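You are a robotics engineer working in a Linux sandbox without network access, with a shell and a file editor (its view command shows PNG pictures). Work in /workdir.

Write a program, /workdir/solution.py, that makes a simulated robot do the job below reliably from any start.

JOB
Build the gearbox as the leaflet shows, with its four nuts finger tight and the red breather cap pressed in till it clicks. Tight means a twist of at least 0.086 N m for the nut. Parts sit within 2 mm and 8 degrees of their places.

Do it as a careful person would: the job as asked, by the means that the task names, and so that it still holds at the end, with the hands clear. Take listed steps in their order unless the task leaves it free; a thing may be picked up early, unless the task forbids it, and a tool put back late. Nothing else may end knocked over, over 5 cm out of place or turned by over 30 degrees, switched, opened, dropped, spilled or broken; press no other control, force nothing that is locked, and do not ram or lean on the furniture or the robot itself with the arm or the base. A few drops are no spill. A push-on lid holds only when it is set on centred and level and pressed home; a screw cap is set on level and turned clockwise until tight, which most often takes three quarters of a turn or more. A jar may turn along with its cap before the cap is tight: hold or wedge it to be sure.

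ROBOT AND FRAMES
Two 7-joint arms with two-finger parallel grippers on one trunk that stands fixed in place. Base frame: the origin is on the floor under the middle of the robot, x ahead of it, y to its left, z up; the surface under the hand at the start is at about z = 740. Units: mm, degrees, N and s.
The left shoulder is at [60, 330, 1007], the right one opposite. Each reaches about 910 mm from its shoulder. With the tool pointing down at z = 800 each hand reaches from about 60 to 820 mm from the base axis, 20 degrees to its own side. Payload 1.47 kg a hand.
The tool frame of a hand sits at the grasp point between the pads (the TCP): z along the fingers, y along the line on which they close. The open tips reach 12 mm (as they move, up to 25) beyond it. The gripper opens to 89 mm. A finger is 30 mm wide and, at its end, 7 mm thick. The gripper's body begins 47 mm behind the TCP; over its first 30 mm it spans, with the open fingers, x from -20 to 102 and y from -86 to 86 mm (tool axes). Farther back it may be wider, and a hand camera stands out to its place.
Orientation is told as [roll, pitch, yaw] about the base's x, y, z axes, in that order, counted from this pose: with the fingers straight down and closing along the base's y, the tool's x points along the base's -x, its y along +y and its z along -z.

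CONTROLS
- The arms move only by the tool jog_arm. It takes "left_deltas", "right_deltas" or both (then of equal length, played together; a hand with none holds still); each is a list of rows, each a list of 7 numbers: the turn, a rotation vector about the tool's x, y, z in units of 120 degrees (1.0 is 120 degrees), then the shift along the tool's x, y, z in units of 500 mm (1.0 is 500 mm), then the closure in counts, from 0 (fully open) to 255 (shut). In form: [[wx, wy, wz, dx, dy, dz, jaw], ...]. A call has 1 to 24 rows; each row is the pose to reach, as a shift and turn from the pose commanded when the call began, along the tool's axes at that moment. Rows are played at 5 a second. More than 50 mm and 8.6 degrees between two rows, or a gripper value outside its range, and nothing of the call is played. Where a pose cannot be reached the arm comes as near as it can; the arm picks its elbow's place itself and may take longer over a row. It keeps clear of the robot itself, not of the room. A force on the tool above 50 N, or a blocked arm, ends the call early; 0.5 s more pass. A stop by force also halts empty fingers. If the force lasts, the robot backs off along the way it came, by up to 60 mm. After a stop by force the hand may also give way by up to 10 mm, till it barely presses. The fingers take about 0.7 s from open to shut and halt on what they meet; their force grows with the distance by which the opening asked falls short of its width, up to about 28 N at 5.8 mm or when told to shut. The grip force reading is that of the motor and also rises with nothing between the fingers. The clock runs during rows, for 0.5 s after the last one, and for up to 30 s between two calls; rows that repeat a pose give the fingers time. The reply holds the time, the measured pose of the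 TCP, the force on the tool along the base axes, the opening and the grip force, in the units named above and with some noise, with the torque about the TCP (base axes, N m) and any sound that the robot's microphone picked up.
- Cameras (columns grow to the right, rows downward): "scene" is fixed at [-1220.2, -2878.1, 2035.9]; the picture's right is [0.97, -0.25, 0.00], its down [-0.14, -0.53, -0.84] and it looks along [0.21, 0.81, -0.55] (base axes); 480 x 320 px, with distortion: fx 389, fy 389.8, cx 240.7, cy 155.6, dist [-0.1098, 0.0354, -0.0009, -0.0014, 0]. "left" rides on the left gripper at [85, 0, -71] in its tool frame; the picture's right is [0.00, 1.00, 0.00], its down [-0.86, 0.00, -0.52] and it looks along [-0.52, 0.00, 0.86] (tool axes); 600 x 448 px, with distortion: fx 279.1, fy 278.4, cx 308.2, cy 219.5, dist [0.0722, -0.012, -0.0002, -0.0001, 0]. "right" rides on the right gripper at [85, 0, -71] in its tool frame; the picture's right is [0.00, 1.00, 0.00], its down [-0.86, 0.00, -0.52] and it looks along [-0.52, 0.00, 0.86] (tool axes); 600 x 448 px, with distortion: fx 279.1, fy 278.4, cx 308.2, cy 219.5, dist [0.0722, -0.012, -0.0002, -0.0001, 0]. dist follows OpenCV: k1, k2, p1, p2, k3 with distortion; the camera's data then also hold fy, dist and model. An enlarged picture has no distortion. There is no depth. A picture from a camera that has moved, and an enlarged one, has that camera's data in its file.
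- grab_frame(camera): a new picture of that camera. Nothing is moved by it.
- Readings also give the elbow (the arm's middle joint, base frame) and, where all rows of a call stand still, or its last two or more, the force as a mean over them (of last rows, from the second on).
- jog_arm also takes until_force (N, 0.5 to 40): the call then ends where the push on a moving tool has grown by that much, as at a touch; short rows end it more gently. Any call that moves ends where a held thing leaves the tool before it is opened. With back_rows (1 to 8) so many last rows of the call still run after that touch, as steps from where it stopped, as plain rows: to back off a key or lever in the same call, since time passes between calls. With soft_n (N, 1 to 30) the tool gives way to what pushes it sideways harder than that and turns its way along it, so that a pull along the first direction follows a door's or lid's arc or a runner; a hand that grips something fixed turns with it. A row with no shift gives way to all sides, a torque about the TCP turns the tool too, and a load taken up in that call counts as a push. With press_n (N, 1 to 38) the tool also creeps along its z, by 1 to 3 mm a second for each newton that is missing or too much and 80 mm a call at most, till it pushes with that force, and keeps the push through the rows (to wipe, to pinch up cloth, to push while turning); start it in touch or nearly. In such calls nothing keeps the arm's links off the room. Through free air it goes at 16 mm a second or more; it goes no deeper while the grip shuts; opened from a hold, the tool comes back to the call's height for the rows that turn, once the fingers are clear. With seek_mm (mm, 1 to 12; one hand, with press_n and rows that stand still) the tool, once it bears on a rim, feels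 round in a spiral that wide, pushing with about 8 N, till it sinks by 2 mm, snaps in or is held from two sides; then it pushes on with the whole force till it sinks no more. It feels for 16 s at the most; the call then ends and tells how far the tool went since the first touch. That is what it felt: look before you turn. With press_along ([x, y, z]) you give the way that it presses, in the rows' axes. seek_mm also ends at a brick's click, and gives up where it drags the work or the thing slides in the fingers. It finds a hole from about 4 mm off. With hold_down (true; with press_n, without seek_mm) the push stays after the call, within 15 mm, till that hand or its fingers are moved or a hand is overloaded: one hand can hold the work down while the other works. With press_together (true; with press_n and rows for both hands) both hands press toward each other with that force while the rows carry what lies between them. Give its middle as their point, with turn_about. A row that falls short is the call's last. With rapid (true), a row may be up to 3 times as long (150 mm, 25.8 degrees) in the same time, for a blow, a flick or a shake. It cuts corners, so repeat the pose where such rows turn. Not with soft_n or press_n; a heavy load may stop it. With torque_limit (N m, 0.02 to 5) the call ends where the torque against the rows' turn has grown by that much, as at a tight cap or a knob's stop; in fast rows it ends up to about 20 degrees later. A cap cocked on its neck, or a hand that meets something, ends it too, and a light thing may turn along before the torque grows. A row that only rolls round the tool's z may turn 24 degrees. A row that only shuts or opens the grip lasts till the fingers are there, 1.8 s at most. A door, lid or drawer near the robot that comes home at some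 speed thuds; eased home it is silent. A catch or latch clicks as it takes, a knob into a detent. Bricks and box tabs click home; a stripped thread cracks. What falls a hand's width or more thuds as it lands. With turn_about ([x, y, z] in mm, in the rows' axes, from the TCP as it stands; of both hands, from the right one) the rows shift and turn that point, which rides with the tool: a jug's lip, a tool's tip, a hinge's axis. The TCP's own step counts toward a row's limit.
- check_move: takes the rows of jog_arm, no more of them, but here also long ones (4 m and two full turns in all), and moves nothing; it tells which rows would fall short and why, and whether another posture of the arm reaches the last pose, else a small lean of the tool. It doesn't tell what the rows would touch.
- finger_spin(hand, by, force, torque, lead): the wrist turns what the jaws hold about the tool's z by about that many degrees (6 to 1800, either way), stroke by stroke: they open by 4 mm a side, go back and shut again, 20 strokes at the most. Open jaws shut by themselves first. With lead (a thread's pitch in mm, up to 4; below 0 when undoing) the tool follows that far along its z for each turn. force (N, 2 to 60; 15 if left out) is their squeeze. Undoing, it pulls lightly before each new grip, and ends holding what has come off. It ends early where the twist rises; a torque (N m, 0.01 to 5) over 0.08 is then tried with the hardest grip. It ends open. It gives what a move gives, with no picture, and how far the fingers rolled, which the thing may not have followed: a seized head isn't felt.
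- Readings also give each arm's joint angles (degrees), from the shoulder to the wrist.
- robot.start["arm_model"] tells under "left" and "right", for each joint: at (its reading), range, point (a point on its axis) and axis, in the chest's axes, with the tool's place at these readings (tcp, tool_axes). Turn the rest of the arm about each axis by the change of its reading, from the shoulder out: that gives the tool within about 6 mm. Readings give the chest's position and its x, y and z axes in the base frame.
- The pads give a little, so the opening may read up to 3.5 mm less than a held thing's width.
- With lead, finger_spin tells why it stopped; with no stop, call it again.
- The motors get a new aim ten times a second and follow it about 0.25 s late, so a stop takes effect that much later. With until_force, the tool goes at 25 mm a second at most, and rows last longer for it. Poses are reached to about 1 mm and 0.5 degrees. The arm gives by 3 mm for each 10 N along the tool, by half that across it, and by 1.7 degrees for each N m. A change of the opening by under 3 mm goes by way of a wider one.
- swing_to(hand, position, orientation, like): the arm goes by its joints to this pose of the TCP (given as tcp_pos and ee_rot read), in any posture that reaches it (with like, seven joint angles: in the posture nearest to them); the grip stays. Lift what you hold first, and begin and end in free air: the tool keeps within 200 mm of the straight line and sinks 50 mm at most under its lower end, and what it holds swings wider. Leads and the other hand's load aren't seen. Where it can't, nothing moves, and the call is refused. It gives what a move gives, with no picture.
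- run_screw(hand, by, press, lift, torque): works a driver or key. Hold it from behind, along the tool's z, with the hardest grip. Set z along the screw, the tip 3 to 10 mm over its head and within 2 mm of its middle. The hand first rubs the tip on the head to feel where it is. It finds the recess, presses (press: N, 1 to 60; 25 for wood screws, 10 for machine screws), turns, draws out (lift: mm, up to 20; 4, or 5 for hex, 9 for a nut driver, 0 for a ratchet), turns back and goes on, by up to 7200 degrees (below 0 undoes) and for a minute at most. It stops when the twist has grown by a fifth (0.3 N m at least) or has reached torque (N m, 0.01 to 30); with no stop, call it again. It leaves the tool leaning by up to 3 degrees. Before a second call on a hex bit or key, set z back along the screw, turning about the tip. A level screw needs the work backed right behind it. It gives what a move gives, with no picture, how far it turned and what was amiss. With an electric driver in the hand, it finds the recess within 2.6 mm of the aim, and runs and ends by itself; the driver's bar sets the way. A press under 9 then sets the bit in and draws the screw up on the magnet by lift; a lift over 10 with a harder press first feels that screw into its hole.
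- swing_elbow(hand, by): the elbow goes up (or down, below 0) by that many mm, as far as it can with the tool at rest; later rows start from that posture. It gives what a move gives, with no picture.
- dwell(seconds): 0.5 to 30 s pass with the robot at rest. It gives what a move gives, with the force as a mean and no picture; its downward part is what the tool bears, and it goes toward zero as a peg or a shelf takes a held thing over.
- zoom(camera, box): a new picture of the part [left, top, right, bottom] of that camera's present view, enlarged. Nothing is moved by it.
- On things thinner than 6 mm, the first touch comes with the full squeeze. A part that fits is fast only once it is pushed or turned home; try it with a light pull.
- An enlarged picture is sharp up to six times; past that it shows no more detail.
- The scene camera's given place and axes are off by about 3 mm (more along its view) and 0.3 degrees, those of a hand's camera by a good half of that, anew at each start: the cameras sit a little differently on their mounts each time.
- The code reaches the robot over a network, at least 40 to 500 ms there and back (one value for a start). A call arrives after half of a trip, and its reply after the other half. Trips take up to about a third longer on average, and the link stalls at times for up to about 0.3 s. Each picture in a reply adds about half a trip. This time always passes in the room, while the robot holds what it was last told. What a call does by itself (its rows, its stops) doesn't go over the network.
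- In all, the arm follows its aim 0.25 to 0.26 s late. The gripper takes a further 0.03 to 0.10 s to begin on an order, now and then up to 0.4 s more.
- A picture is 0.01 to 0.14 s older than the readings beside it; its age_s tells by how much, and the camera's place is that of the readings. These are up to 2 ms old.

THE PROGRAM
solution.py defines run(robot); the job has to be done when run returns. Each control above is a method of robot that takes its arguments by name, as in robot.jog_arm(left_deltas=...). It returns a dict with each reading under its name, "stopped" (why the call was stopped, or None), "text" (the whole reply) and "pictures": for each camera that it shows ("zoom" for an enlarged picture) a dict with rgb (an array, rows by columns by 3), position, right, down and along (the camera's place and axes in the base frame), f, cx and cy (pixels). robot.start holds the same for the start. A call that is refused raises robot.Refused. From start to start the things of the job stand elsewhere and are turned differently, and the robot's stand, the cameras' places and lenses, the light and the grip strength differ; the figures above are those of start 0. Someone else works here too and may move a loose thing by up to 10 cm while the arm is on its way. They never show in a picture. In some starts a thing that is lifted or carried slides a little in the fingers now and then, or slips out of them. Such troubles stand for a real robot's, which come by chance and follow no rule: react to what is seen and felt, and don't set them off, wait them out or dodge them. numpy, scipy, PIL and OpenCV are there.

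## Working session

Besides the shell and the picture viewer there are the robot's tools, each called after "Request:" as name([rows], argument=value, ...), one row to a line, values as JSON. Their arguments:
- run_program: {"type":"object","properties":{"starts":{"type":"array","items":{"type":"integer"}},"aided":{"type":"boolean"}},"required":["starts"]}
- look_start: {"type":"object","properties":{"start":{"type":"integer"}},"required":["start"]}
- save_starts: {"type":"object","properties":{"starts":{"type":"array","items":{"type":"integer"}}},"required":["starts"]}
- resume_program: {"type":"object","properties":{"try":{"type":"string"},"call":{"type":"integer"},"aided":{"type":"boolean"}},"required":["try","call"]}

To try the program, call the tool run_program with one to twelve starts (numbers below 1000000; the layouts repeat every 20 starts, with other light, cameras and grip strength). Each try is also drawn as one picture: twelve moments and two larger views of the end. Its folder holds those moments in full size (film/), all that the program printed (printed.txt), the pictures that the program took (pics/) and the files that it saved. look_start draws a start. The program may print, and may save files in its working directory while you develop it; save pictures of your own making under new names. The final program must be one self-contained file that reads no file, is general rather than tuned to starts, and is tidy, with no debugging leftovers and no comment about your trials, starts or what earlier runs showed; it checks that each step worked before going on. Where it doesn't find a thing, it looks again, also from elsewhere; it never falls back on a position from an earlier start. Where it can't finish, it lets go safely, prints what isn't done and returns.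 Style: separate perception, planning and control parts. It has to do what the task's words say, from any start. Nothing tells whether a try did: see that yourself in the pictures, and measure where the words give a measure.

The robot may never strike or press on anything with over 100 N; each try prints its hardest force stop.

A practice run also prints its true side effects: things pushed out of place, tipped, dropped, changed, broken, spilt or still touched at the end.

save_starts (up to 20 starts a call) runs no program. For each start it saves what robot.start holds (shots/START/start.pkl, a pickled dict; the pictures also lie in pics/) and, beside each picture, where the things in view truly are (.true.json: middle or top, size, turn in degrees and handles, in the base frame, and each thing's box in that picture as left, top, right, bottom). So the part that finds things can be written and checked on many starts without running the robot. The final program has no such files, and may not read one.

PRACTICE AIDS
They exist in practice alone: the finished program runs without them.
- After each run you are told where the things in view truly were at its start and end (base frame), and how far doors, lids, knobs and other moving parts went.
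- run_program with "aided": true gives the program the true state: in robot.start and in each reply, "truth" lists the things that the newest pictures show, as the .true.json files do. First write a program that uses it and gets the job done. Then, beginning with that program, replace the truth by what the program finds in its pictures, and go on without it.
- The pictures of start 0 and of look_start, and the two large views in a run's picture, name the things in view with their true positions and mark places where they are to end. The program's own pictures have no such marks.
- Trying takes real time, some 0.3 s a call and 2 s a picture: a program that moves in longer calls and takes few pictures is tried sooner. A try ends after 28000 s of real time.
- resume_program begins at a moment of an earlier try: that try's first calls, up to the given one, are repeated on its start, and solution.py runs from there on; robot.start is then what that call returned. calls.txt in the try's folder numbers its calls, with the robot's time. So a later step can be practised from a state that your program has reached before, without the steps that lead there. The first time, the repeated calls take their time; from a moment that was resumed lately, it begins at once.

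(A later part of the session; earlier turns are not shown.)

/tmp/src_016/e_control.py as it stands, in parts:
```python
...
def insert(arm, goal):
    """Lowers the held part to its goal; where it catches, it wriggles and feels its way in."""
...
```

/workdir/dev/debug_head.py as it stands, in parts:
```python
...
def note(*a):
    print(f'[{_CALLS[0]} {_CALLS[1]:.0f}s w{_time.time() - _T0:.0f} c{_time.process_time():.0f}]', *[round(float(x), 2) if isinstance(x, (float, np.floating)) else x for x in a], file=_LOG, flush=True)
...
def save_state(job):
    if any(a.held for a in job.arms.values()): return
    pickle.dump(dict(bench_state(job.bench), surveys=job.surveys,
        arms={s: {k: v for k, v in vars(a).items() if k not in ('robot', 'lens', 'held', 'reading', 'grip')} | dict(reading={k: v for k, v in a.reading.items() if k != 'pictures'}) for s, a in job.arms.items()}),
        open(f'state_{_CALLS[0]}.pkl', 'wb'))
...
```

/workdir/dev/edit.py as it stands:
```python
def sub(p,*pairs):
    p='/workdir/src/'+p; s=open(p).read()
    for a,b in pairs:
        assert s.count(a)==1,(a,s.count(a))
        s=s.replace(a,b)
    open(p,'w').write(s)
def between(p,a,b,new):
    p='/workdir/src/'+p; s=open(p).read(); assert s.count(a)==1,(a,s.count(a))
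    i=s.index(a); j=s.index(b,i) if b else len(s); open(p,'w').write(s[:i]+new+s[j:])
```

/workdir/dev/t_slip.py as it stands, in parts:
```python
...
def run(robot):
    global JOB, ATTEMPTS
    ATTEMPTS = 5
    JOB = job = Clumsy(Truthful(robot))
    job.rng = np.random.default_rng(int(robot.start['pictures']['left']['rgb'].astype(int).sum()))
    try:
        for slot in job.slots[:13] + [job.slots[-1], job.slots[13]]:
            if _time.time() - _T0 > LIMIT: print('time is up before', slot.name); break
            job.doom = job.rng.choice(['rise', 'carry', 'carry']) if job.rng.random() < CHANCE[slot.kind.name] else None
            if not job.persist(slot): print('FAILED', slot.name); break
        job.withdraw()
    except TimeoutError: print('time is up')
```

```bash
cd /workdir && cat src/d_planning.py
```

```text
# ======================================================================================
# Planning
# ======================================================================================

TRAVEL_HEIGHT = BENCH_HEIGHT + 112.0    # clear of every part, wherever it may have been put
PICK_PLAYS = (12.0, 5.0)                # how much wider than a part the fingers come down on it
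RELEASE_PLAY = 4.0
STROKE = 120.0                          # the turn given to a nut between two grips
REACH = 628.0                           # from the shoulder to the wrist's middle joint
EASY_LEAN = 35                          # what the wrist can do at any yaw
UPRIGHT = 4.0                           # the lean up to which a part counts as standing


class Bench:
    """What is known to stand on the bench."""

    def __init__(self, case, slots):
        self.case, self.slots = case, slots
        self.origin = case.placed       # where the case stood when the bench was first seen
        self.furniture = {BACK_OF_BENCH: Thing(BACK_OF_BENCH, self.origin)}
        self.loose = []
        self.fitted = {}
        self.mishaps = []               # the hand poses in which the present step went wrong

    def solids(self, but=None):
        things = [self.case, *self.furniture.values(), *self.loose, *self.fitted.values()]
        return solids_of(thing for thing in things if thing is not but)

    @property
    def cover(self):
        return next((thing for thing in self.fitted.values() if thing.kind is COVER), None)

    def open_slots(self, kind=None):
        return [slot for slot in self.slots
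                if slot not in self.fitted and kind in (slot.kind, None)]

    def missing(self):
        """The kinds of the parts that are neither fitted nor known to lie anywhere."""
        wanted = Counter(slot.kind for slot in self.open_slots())
        wanted -= Counter(thing.kind for thing in self.loose)
        return sorted(wanted.elements(), key=lambda kind: -kind.extent)

    def enlist(self, *things):
        """Notes loose parts; of two at one place, or with one too many, the less certain goes."""
        parts, self.loose = [*things, *self.loose], []
        for part in sorted(parts, key=lambda part: -part.certainty):
            if part.kind in self.missing() and all(
                    np.linalg.norm(part.middle - other.middle) > 8 for other in self.loose):
                self.loose.append(part)

    def bears(self, thing):
        """Whether a part can lie where it seems to; the leaflet is too steep to hold any."""
        points = apply(thing.placed, np.vstack(thing.kind.edges)[:, :3])
        return room_at(points, self.solids(but=self.furniture[LEAFLET])).min() < GEAR_HEIGHT + 2

    def move_gearbox(self, change):
        for thing in (self.case, *self.fitted.values()):
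            thing.placed = change @ thing.placed

    def home(self, slot):
        """The frame of a part that sits in its slot; the cover has some play on the studs."""
        base = self.cover if self.cover and slot.kind is not NUT else self.case
        return base.placed @ frame((*slot.point, BENCH_HEIGHT + slot.home - base.position[2]))

    def depth_left(self, slot, thing):
        """How far a part that has entered a slot is from home; infinite where it isn't in."""
        home = self.home(slot)
        entered = (thing.kind is slot.kind and apart(thing.placed, home) < 3
                   and lean(thing.placed) < 15 and thing.position[2] < BENCH_HEIGHT + slot.entry + 1)
        return thing.position[2] - home[2, 3] if entered else np.inf

    def parts_for(self, slot):
        """The loose parts that may fill a slot, the nearest first."""
        others = [other for other in self.open_slots(slot.kind) if other.point != slot.point]
        parts = [thing for thing in self.loose if thing.kind is slot.kind
                 and all(self.depth_left(other, thing) > 10 for other in others)]
        return sorted(parts, key=lambda thing: apart(thing.placed, self.home(slot)))

    def nests(self, kind):
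        """The frames in which a part would sit in or round something else."""
        frames = [raised(self.home(slot), by) for slot in self.open_slots(kind)[:4]
                  for by in np.arange(0, slot.entry - slot.home, 3)]
        if kind in SHAFTS:
            frames += [self.furniture[BLOCK].placed @ frame(socket) for socket in BLOCK_SOCKETS]
        return frames

    def hiding_places(self):
        """The places at which a part may lie on or against something, near the mishaps first."""
        things = [self.cover or self.case, self.furniture[BLOCK], *self.loose]
        places = [apply(thing.placed, (0, y, min(thing.kind.height, 35))) for thing in things
                  for y in ((-50, 50) if thing.kind.radius > 60 else (0,))]
        places += [np.r_[pose[:2], BENCH_HEIGHT + 15] for pose in self.mishaps]
        near = [pose[:2] for pose in self.mishaps] or [self.case.position[:2]]
        return sorted(places, key=lambda place: np.linalg.norm(near - place[:2], axis=1).min())

    def goals(self, slot):
        """The frames, one as good as another, to which the fingers bring a slot's part."""
        kind, home = slot.kind, self.home(slot)
        if kind is BEARING:
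            return turned(raised(home, slot.ring - slot.home - BEARING.grip_height + 0.5), 10)
        if kind in (NUT, CAP):
            return turned(home, 10)
        if slot.shaft:
            return meshing_goals(kind, home, self.fitted[slot.shaft], self.fitted.get(slot.mate))
        return [home] if kind is COVER else turned(home @ frame(yaw=90), kind.look_period)


def turned(placed, step):
    return [placed @ frame(yaw=turn) for turn in np.arange(0, 359, step)]


def meshing_goals(kind, home, shaft, mate):
    """The frames in which a gear goes onto its shaft's hexagon and between its mate's teeth."""
    seat = frame(home[:3, 3])
    if mate is None:
        return turned(seat @ frame(yaw=heading(shaft.placed)), 60)
    offset = shaft.position - mate.position
    toward = np.degrees(np.arctan2(offset[1], offset[0]))
    (number, phase), (mate_number, mate_phase) = TEETH[kind], TEETH[mate.kind]
    mate_at = (toward - heading(mate.placed)) * mate_number / 360 - mate_phase
    yaws = toward + 180 - (0.5 - mate_at + phase + np.arange(number)) * 360 / number
    return [seat @ frame(yaw=yaw) for yaw in yaws
            if abs(wrap(yaw - heading(shaft.placed), 60)) < 3]


# ---- Poses and routes of a hand ------------------------------------------------------

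class Shape:
    """The outer points of a hand and of what it holds, in the tool frame."""

    def __init__(self, opening, held=None):
        self.fingers = np.vstack([solid.skin(5) for solid in finger_solids(opening)])
        self.body = np.vstack([solid.skin(14) for solid in body_solids(opening)])
        load = [solid.skin(14) for solid in held.solids] if held else []
        self.points = np.vstack([self.fingers, self.body, *load])

    def gaps(self, pose, solids):
        """How near the shape comes to each of the solids that are close by."""
        points = apply(tool_frame(pose), self.points)
        low, high, gaps = points.min(axis=0), points.max(axis=0), [30.0]
        for solid in solids:
            middle, extent = solid.placed[:3, 3], np.abs(solid.placed[:3, :3]) @ solid.half + 30
            if (middle + extent > low).all() and (middle - extent < high).all():
                near = points[(np.abs(points - middle) < extent).all(axis=1)]
                gaps.append(solid.distance(near).min(initial=30.0))
        return np.array(gaps)

    def hovering(self, pose):
        """The pose straight above this one in which all of the shape is at travel height."""
        return above(pose, TRAVEL_HEIGHT - apply(tool_frame(pose), self.points)[:, 2].min())


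empty_hand = lru_cache(Shape)


def easy_yaw(side, position):
    """The yaw in the middle of what the wrist can do over this place."""
    return bearing_from_shoulder(side, position) + 135.0 * SIDE_SIGN[side]


def hand_pose(side, tool):
    return tool_pose(tool, easy_yaw(side, tool[:3, 3]))


def strain(side, pose):
    """How awkward a pose is for an arm; infinite where it is out of reach."""
    axis = tool_frame(pose)[:3, 2]
    flange = pose[:3] - 247.0 * axis - shoulder(side)
    stretch = np.linalg.norm(flange - 76.0 * unit(flange - (flange @ axis) * axis))
    twist = SIDE_SIGN[side] * (pose[5] - easy_yaw(side, pose))
    least, most = (-60, 0) if pose[4] > EASY_LEAN + 7 else (-140, 140)
    if stretch > REACH or np.linalg.norm(flange) < 200 or not least <= twist <= most:
        return np.inf
    return (twist / 80) ** 4 + ((stretch - 400) / 200) ** 4 + stretch / 200


def within_reach(side, pose):
    """The pose, drawn toward the shoulder as far as it takes to reach it with ease."""
    inward = np.r_[-spokes(bearing_from_shoulder(side, pose)), 0, 0, 0]
    return next((pose + by * inward for by in range(0, 200, 10)
                 if np.isfinite(strain(side, pose + (by - 10) * inward))), pose)


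def pose_cost(side, pose, shape, solids):
    cost = max(strain(side, pose), strain(side, shape.hovering(pose)))
    if np.isinf(cost):
        return cost
    gaps = shape.gaps(pose, solids)
    return cost + np.sum(30 * np.exp(-gaps / 3)) if gaps.min() > 0 else np.inf


def viewpoints(side, target, solids):
    """Three poses from which a hand's camera sees a place from directions far apart."""
    options = []
    for turn, back, aside in product(range(-120, 121, 30), (45, 125), (-130, 0, 130)):
        yaw = easy_yaw(side, target) + turn
        eye = apply(frame(target, yaw), (-back, aside, 240))
        pose = np.r_[apply(frame(eye, yaw) @ FINGERS_DOWN, -CAMERA_MOUNT[:3, 3]), 0, 0, yaw]
        hidden = room_at(np.linspace(target, eye, 40)[3:], solids).min() < 0
        cost = pose_cost(side, pose, empty_hand(FULL_OPENING), solids) + 15 * hidden
        options.append((min(cost, 1000), eye, pose))
    chosen = [min(options, key=itemgetter(0))]
    for _ in range(2):
        chosen.append(max(options, key=lambda option: min(
            230, *(np.linalg.norm(option[1] - eye) for _, eye, _ in chosen)) - 8 * option[0]))
    return sorted((pose for cost, _, pose in chosen if cost < 1000), key=itemgetter(5))


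def steps_between(start, end, shift, turn):
    """How many steps of this shift and turn lie between two poses."""
    return max(np.linalg.norm(end[:3] - start[:3]) / shift,
               np.abs(end[3:] - start[3:]).sum() / turn)


def plan_route(side, start, end, shape, solids):
    """Waypoints that lead up, across and down again, round or over what is in the way."""
    eased = [np.r_[pose[:4], min(pose[4], EASY_LEAN), pose[5]] for pose in (start, end)]
    floor = max(shape.hovering(pose)[2] for pose in (start, *eased, end))
    solids = [solid for solid in solids if solid.hull(0)[:, 2].max() > TRAVEL_HEIGHT - 15]
    best, widest = None, -np.inf
    for rise, retreat in ((0, 0), (0, 60), (50, 0), (50, 60), (50, 130), (120, 60), (200, 60)):
        route = [above(pose, max(floor + rise - pose[2], 0)) for pose in (start, *eased, end)]
        if retreat:
            front = max(start[0], end[0]) - 2 * retreat
            route[2:2] = [np.r_[min(pose[0], front), pose[1:]] for pose in route[1:3]]
        if best and any(np.isinf(strain(side, pose)) for pose in route):
            continue
        gap = min(shape.gaps(pose, solids).min() for a, b in zip(route, route[1:])
                  for pose in np.linspace(a, b, int(steps_between(a, b, 25, 12)) + 2))
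        if gap > widest + 1:
            best, widest = route + [end], gap
        if gap > 20:
            break
    return best


def screwed(pose, centre, turn):
    """The pose after the hand has followed a nut clockwise round its stud by this turn."""
    position = centre + apply(frame(yaw=-turn), pose[:3] - centre) - UP * THREAD_PITCH * turn / 360
    return np.r_[position, pose[3:5], pose[5] - turn]


# ---- Grips and transfers -------------------------------------------------------------

@dataclass(eq=False)
class Grip:
    """A way to hold a part."""
    kind: Kind
    tool: np.ndarray        # the tool's frame in that of the part
    width: float
    rest: np.ndarray        # the part's frame over a spot of the bench when it is let go there
    cost: float = 0.0

    def turned(self, turn):
        axis = pinch_axis(self.kind)
        change = axis @ frame(yaw=turn) @ np.linalg.inv(axis)
        return replace(self, tool=change @ self.tool, rest=self.rest @ frame(yaw=-turn))


def pinch_axis(kind):
    """The frame about which the fingers close on a part: the cover's is its middle boss."""
    return frame((*SEATS[1], 0), 90) if kind is COVER else frame()


def grip_turns(kind):
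    """The turns at which a standing part is taken: a hexagon by its flats, the cover crosswise."""
    if kind is COVER:
        return (0, -12, 12, 180, 168, 192)
    return range(0, 360, 60 if kind in (NUT, SHORT_SHAFT, LONG_SHAFT) else 10)


@lru_cache
def fitting_grips(kind):
    """The grips from straight above in which a part is fitted.

    A nut is taken near an edge of the pads, so that they can turn it close to a boss.
    """
    tips = pinch_axis(kind) @ frame(UP * kind.grip_height) @ FINGERS_DOWN
    tools = [tips @ frame((offset, 0, -tip_reach(kind.grip_width)))
             for offset in ((-7, 7) if kind is NUT else (0,))]
    return [Grip(kind, tool, kind.grip_width, frame()).turned(turn)
            for turn in grip_turns(kind) for tool in tools]


def will_stand(kind, rest):
    """Whether a part that is let go in this frame settles onto its foot."""
    return min(lean(rest), 180 - lean(rest) if kind.reversible else 180) < kind.righting + 1


def best_rest(kind, tool, tilt, shape):
    """The best way to put a part down from a tilted grip, and its cost: standing, or else lying."""
    outline = np.vstack([solid.hull(0) for solid in kind.solids])
    best = (None, np.inf)
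    for pitch in range(-EASY_LEAN, 76, 5):
        rest = frame(pitch=pitch - tilt)
        rest = raised(rest, -apply(rest, outline)[:, 2].min())
        if will_stand(kind, rest):
            cost = (pitch / 25) ** 2 + min(lean(rest), 180 - lean(rest)) / 2
        elif kind is not COVER and 60 < lean(rest) < 101:
            cost = (pitch / 25) ** 2 + abs(lean(rest) - 80) + 100
        else:
            continue
        if (cost < best[1] and apply(rest @ tool, shape.fingers)[:, 2].min() > 1
                and apply(rest @ tool, shape.body)[:, 2].min() > 7):
            best = (rest, cost)
    return best


@lru_cache
def tilted_grips(kind, tilt):
    """The grips in which the hand is pitched by so much against the part, the best first."""
    grips, axis = [], pinch_axis(kind)
    for (width, bottom, top), offset, depth in product(kind.handles, (0, -5, 5, -10, 10),
                                                       (-1, 0, 1.5, 3, 5, 8, 14)):
        tip, shape = tip_reach(width), empty_hand(width)
        tool = (axis @ frame(UP * (bottom + top) / 2, 0, tilt) @ FINGERS_DOWN
                @ frame((offset, 0, depth - tip)))
        x, _, z = apply(np.linalg.inv(tool) @ axis, np.outer(np.linspace(bottom, top, 20), UP)).T
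        hold = np.clip(np.minimum(15 - np.abs(x), tip - z), 0, 5).mean() * min(top - bottom, 12)
        points = apply(tool, empty_hand(width + 2).points)
        if hold > 6 and min(solid.distance(points).min() for solid in kind.solids) > 0.8:
            rest, cost = best_rest(kind, tool, tilt, shape)
            if rest is not None:
                grips.append(Grip(kind, tool, width, rest, cost + 150 / hold + width / 10))
    return sorted(grips, key=lambda grip: grip.cost)


def relay_grips(thing):
    """The grips by which a hand can take a part from above, however the part lies."""
    kind, grips = thing.kind, []
    turns = grip_turns(kind) if lean(thing.placed) < 20 or kind is COVER else range(0, 360, 5)
    for turn, tilt in product(turns, range(-180, 180, 5)):
        hand = thing.placed @ pinch_axis(kind) @ frame(yaw=turn, pitch=tilt)
        roll = abs(90 - lean(hand @ frame(roll=90)))
        if lean(hand) < EASY_LEAN + 1 and roll < 20:
            options = []
            for grip in tilted_grips(kind, tilt):
                grip = grip.turned(turn)
                tips = apply(thing.placed @ grip.tool, empty_hand(grip.width).fingers)
                room = room_at(tips, []).min()
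                grip.cost += lean(hand) / 4 + roll / 2 + 8 / max(room, 1)
                options += [grip] if room > 1.1 else []
                if len(options) == 6:
                    break
            grips += options
    return grips


def best_placing(side, grip, goals, solids, stroke=0.0):
    """Of goals that are as good as each other, the one that suits the hand best, and its cost."""
    shape = empty_hand(grip.width + RELEASE_PLAY)
    costs = [max(pose_cost(side, screwed(hand_pose(side, goal @ grip.tool), goal[:3, 3], turn),
                           shape, solids) for turn in np.arange(0, stroke + 1, 30))
             for goal in goals]
    return goals[int(np.argmin(costs))], min(costs)


def stroke_of(kind):
    return STROKE if kind is NUT else 0.0


@dataclass
class Transfer:
    """How a part is picked up, and where it may go then."""
    side: str
    grip: Grip
    pose: np.ndarray
    opening: float
    cost: float
    stops: list = None      # where it is put down on its way; None where it goes to its slot


def picks(bench, thing, grips, solids):
    """Yields the ways to pick a part up with one of the grips, the best first."""
    queue = []
    for side, grip in product(SIDE_SIGN, grips):
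        pose = hand_pose(side, thing.placed @ grip.tool)
        failures = sum(steps_between(pose, failed, 15, 25) < 1 for failed in bench.mishaps)
        for rank, play in enumerate(PICK_PLAYS):
            cost = grip.cost + 40 * (rank + failures)
            queue.append((cost + strain(side, pose), len(queue), False,
                          Transfer(side, grip, pose, grip.width + play, cost)))
    heapify(queue)
    while queue and np.isfinite(queue[0][0]):
        _, number, checked, pick = heappop(queue)
        if checked:
            yield pick
        else:
            pick.cost += pose_cost(pick.side, pick.pose, empty_hand(pick.opening), solids)
            heappush(queue, (pick.cost, number, True, pick))


def plan_fitting(bench, thing, goals, solids):
    """The transfer that takes a standing part straight to one of its goals, if there is one."""
    if lean(thing.placed) > UPRIGHT:
        return None
    plans, options = [], picks(bench, thing, fitting_grips(thing.kind), solids)
    for pick in options:
        pick.cost += best_placing(pick.side, pick.grip, goals, solids, stroke_of(thing.kind))[1]
        if np.isfinite(pick.cost):
            plans.append(pick)
        if len(plans) * len(goals) >= 60:
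            break
    return min(plans, key=lambda plan: plan.cost, default=None)


def free_spots(bench, kind, solids):
    """Places on the bench with room for a part and the fingers, the handiest first."""
    grid = np.stack(np.meshgrid(np.arange(280, 700, 20), np.arange(-500, 501, 20)), -1)
    points = np.c_[grid.reshape(-1, 2), np.full(grid.size // 2, BENCH_HEIGHT)]
    room = np.min([solid.distance(points + 5 * UP) for solid in solids], axis=0)
    room -= kind.radius * 1.15
    good = (room > 25) & on_bench(bench.origin, points, max(kind.radius + 30, 80))
    costs = np.linalg.norm(points[:, :2] - (400, 0), axis=1) - 5 * np.minimum(room, 60)
    spots = []
    for point in points[good][np.argsort(costs[good])]:
        if all(apart(frame(point), spot) > 70 for spot in spots):
            spots.append(frame(point))
    return spots


def rests_on(spots, grip):
    return [stop @ grip.rest for spot in spots for stop in turned(spot, 30)]


def plan_relay(bench, thing, goals, solids):
    """The transfer to a free spot from which the part can go on to a goal, if there is one."""
    def leads_on(placed):
        return plan_fitting(bench, Thing(thing.kind, placed), goals, solids)

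    spots = free_spots(bench, thing.kind, solids)[:12]
    if thing.kind is COVER:
        stops = [stop for spot in spots for stop in turned(spot, 30)]
        stops = list(islice(filter(leads_on, stops), 20))
    else:
        spots = list(islice(filter(leads_on, spots), 4))
    for pick in islice(picks(bench, thing, relay_grips(thing), solids), 60):
        pick.stops = stops if thing.kind is COVER else rests_on(spots, pick.grip)
        if pick.stops and np.isfinite(best_placing(pick.side, pick.grip, pick.stops, solids)[1]):
            return pick
    return None


def plan_transfer(bench, thing, slot):
    task = (bench, thing, bench.goals(slot), bench.solids(but=thing))
    return plan_fitting(*task) or plan_relay(*task)


def plan_return(bench, thing, slot):
    """How a hand gets back at a part that has entered its slot and isn't fast there yet."""
    kind, plans = slot.kind, []
    goals = bench.goals(slot)
    if kind is NUT:
        goals = turned(frame(bench.home(slot)[:3, 3], heading(thing.placed)), 60)
    for side, grip in product(SIDE_SIGN, fitting_grips(kind)[:2]):
        goal, cost = best_placing(side, grip, goals, bench.solids(but=thing), stroke_of(kind))
        pose = hand_pose(side, raised(goal, max(thing.position[2] - goal[2, 3], 0)) @ grip.tool)
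        plans.append(Transfer(side, grip, pose, grip.width + PICK_PLAYS[-1], cost))
    return min(plans, key=lambda plan: plan.cost)
```

```bash
cd /workdir && python3 - <<'E'
import sys; sys.path.insert(0,'dev')
from edit import sub
sub('../dev/debug_head.py',("('robot', 'lens', 'held', 'reading', 'grip')","('robot', 'lens', 'held', 'reading', 'grip', 'play', 'rise')"))
sub('../dev/t_slip.py',("    except TimeoutError: print('time is up')","""    except TimeoutError: print('time is up')
    except Exception:
        import traceback
        note(traceback.format_exc()); print(traceback.format_exc()[-400:])"""))
E
python3 dev/build.py dev/t_slip.py; sed -n 55,165p src/f_job.py; df -h /workdir | tail -1; du -sh runs
```

```text
2443 lines
        self.surveys += 1
        for side in self.sides():
            arm, sign = self.use(side), SIDE_SIGN[side]
            arm.park(self.solids())
            arm.open_to(FULL_OPENING)
            colours = []
            for x, y in SURVEY_STATIONS + shift[:2]:
                pose = within_reach(side, np.array([x, sign * y, 985, 0, 10, sign * 90.0]))
                arm.travel(pose, self.solids())
                view = arm.wide_view()
                stations[view] = (arm, pose)
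                colours.append(bench_colour(view))
            arm.bench_colour = np.median(colours, axis=0)
        return stations

    def set_up(self, stations):
        """Finds the case, the leaflet and the block, and calibrates the cameras on the case."""
        views = list(stations)
        case = find_marked(views, CASE, (500, 0), 250)
        leaflet = case and find_leaflet(views, case.placed)
        block = case and find_block(views, case.placed)
        if not (leaflet and block):
            raise Setback("the case, the leaflet or the shaft block is not in sight")
        solids = solids_of([case, leaflet])
        first, second = (self.calibrate(side, case, solids) for side in self.sides())
        if apart(first, second) > 1.2:
            raise Setback("the two cameras don't agree where the case is")
        case.placed = first @ nudge(change_between(first, second) / 2)
        for view, (arm, _) in stations.items():
            view.correct(arm.mount_error, arm.bias)
        self.bench = Bench(case, self.slots)
        self.bench.furniture.update({LEAFLET: leaflet, BLOCK: block})

    def calibrate(self, side, case, solids):
        """Calibrates a hand's camera; gives the frame of the case as that camera has it."""
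        arm, views, tools = self.use(side), [], []
        rings = [cylinder(19, 0, CASE_RINGS, seat).moved(case.placed) for seat in SEATS]
        for turn, back, height in ((-90, 0, 130), (0, -60, 130), (0, 85, 130), (0, 0, 230),
                                   (90, 0, 130)):
            yaw = easy_yaw(side, case.position) + SIDE_SIGN[side] * turn
            pose = np.r_[case.position + spokes(yaw) * back + UP * height, 0, 0, yaw]
            arm.travel(within_reach(side, pose), solids)
            views.append(arm.close_view(rings, 12).mask_hand(arm.opening))
            tools.append(arm.tool)
        result = calibrate(views, tools, case.placed)
        arm.park(solids)
        if result is None:
            raise Setback(f"the {side} camera doesn't show the case clearly")
        arm.mount_error, arm.bias, placed = result
        note('cal', side, arm.mount_error, arm.bias, placed[:3, 3], heading(placed))  #dbg
        return placed

    def candidates(self, views, earlier):
        """The parts that seem to stand on the bench, and those that stood there last time."""
        bench = self.bench
        sockets = [bench.furniture[BLOCK].placed @ frame(socket) for socket in BLOCK_SOCKETS[:2]]
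        large = [] if bench.cover else [find_marked(views, COVER, (520, 100), 480)]
        if bench.open_slots(LONG_SHAFT):
            large += [Thing(LONG_SHAFT, socket) for socket in sockets]
        large = [thing for thing in large if thing]
        spotted = spot_in_all(views, bench.origin, bench.solids() + solids_of(large))
        things = [thing for thing in earlier if lean(thing.placed) < UPRIGHT]
        for thing in large + spotted:
            if thing.kind and all(apart(thing.placed, other.placed) > 10 for other in things):
                things.append(thing)
        return [thing for thing in things
                if all(apart(thing.placed, frame(pose[:3])) > 25 for pose in bench.mishaps)]

    def confirm(self, candidates, stations):
        """Takes a close look at each candidate from the station that shows it best."""
        solids = self.solids()
        best = {thing: best_view(stations, thing, solids) for thing in candidates}
        for view, (arm, pose) in sorted(stations.items(), key=lambda item: item[1][0].parked):
            things = [thing for thing in candidates if best[thing] is view]
            if things:
                self.use(arm.side).travel(pose, solids)
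            for thing in things:
                if self.inspect(arm, thing):
                    self.bench.enlist(thing)

    def inspect(self, arm, thing):
        """Looks closely at a standing part to see what and where it is; tells if it is there."""
        kinds = next((kinds for kinds in LOOK_ALIKES if thing.kind in kinds), [thing.kind])
        view = arm.close_view(thing.solids, 14)
        blockers = self.bench.solids(but=thing) + view.fingers(arm.opening)
        placed, fit, kind = max(((*locate(view, kind, thing.placed, 14, blockers), kind)
                                 for kind in kinds), key=FIT)
        note('inspect', kind.name, placed[:3, 3], heading(placed), 'moved', (placed[:3, 3] - thing.position)[:2], 'fit', fit)  #dbg
        snap(view, kind, placed, 'inspect', blockers)  #dbg
        if fit > GOOD_FIT:
            thing.kind, thing.placed, thing.certainty = kind, placed, fit
        return fit > GOOD_FIT

    def search_missing(self, views):
        """Studies the patches that nothing accounts for, and the places that may hide a part."""
        bench, studied, doubtful = self.bench, [], []
        patches = [thing.position + 15 * UP
                   for thing in spot_in_all(views, bench.origin, bench.solids())]
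        hidden = bench.hiding_places()
        note('leads', [k.name for k in bench.missing()], np.round(patches).tolist())  #dbg
        for place in patches[:2] + hidden[:4] + patches[2:8] + hidden[4:]:
            if bench.missing() and all(np.linalg.norm((place - old)[:2]) > 35 for old in studied):
                doubtful += self.study(place)
                studied.append(place)
        bench.enlist(*doubtful)

    def look_round(self, solids, margin):
        """Enlarged views of some solids from several sides."""
        middle = np.mean([solid.placed[:3, 3] for solid in solids], axis=0)
        arm, views = self.use("left" if middle[1] > 0 else "right"), []
        arm.asked_opening = FULL_OPENING
/dev/vda        252G  4.1G   78G   5% /
2.6G	runs
```

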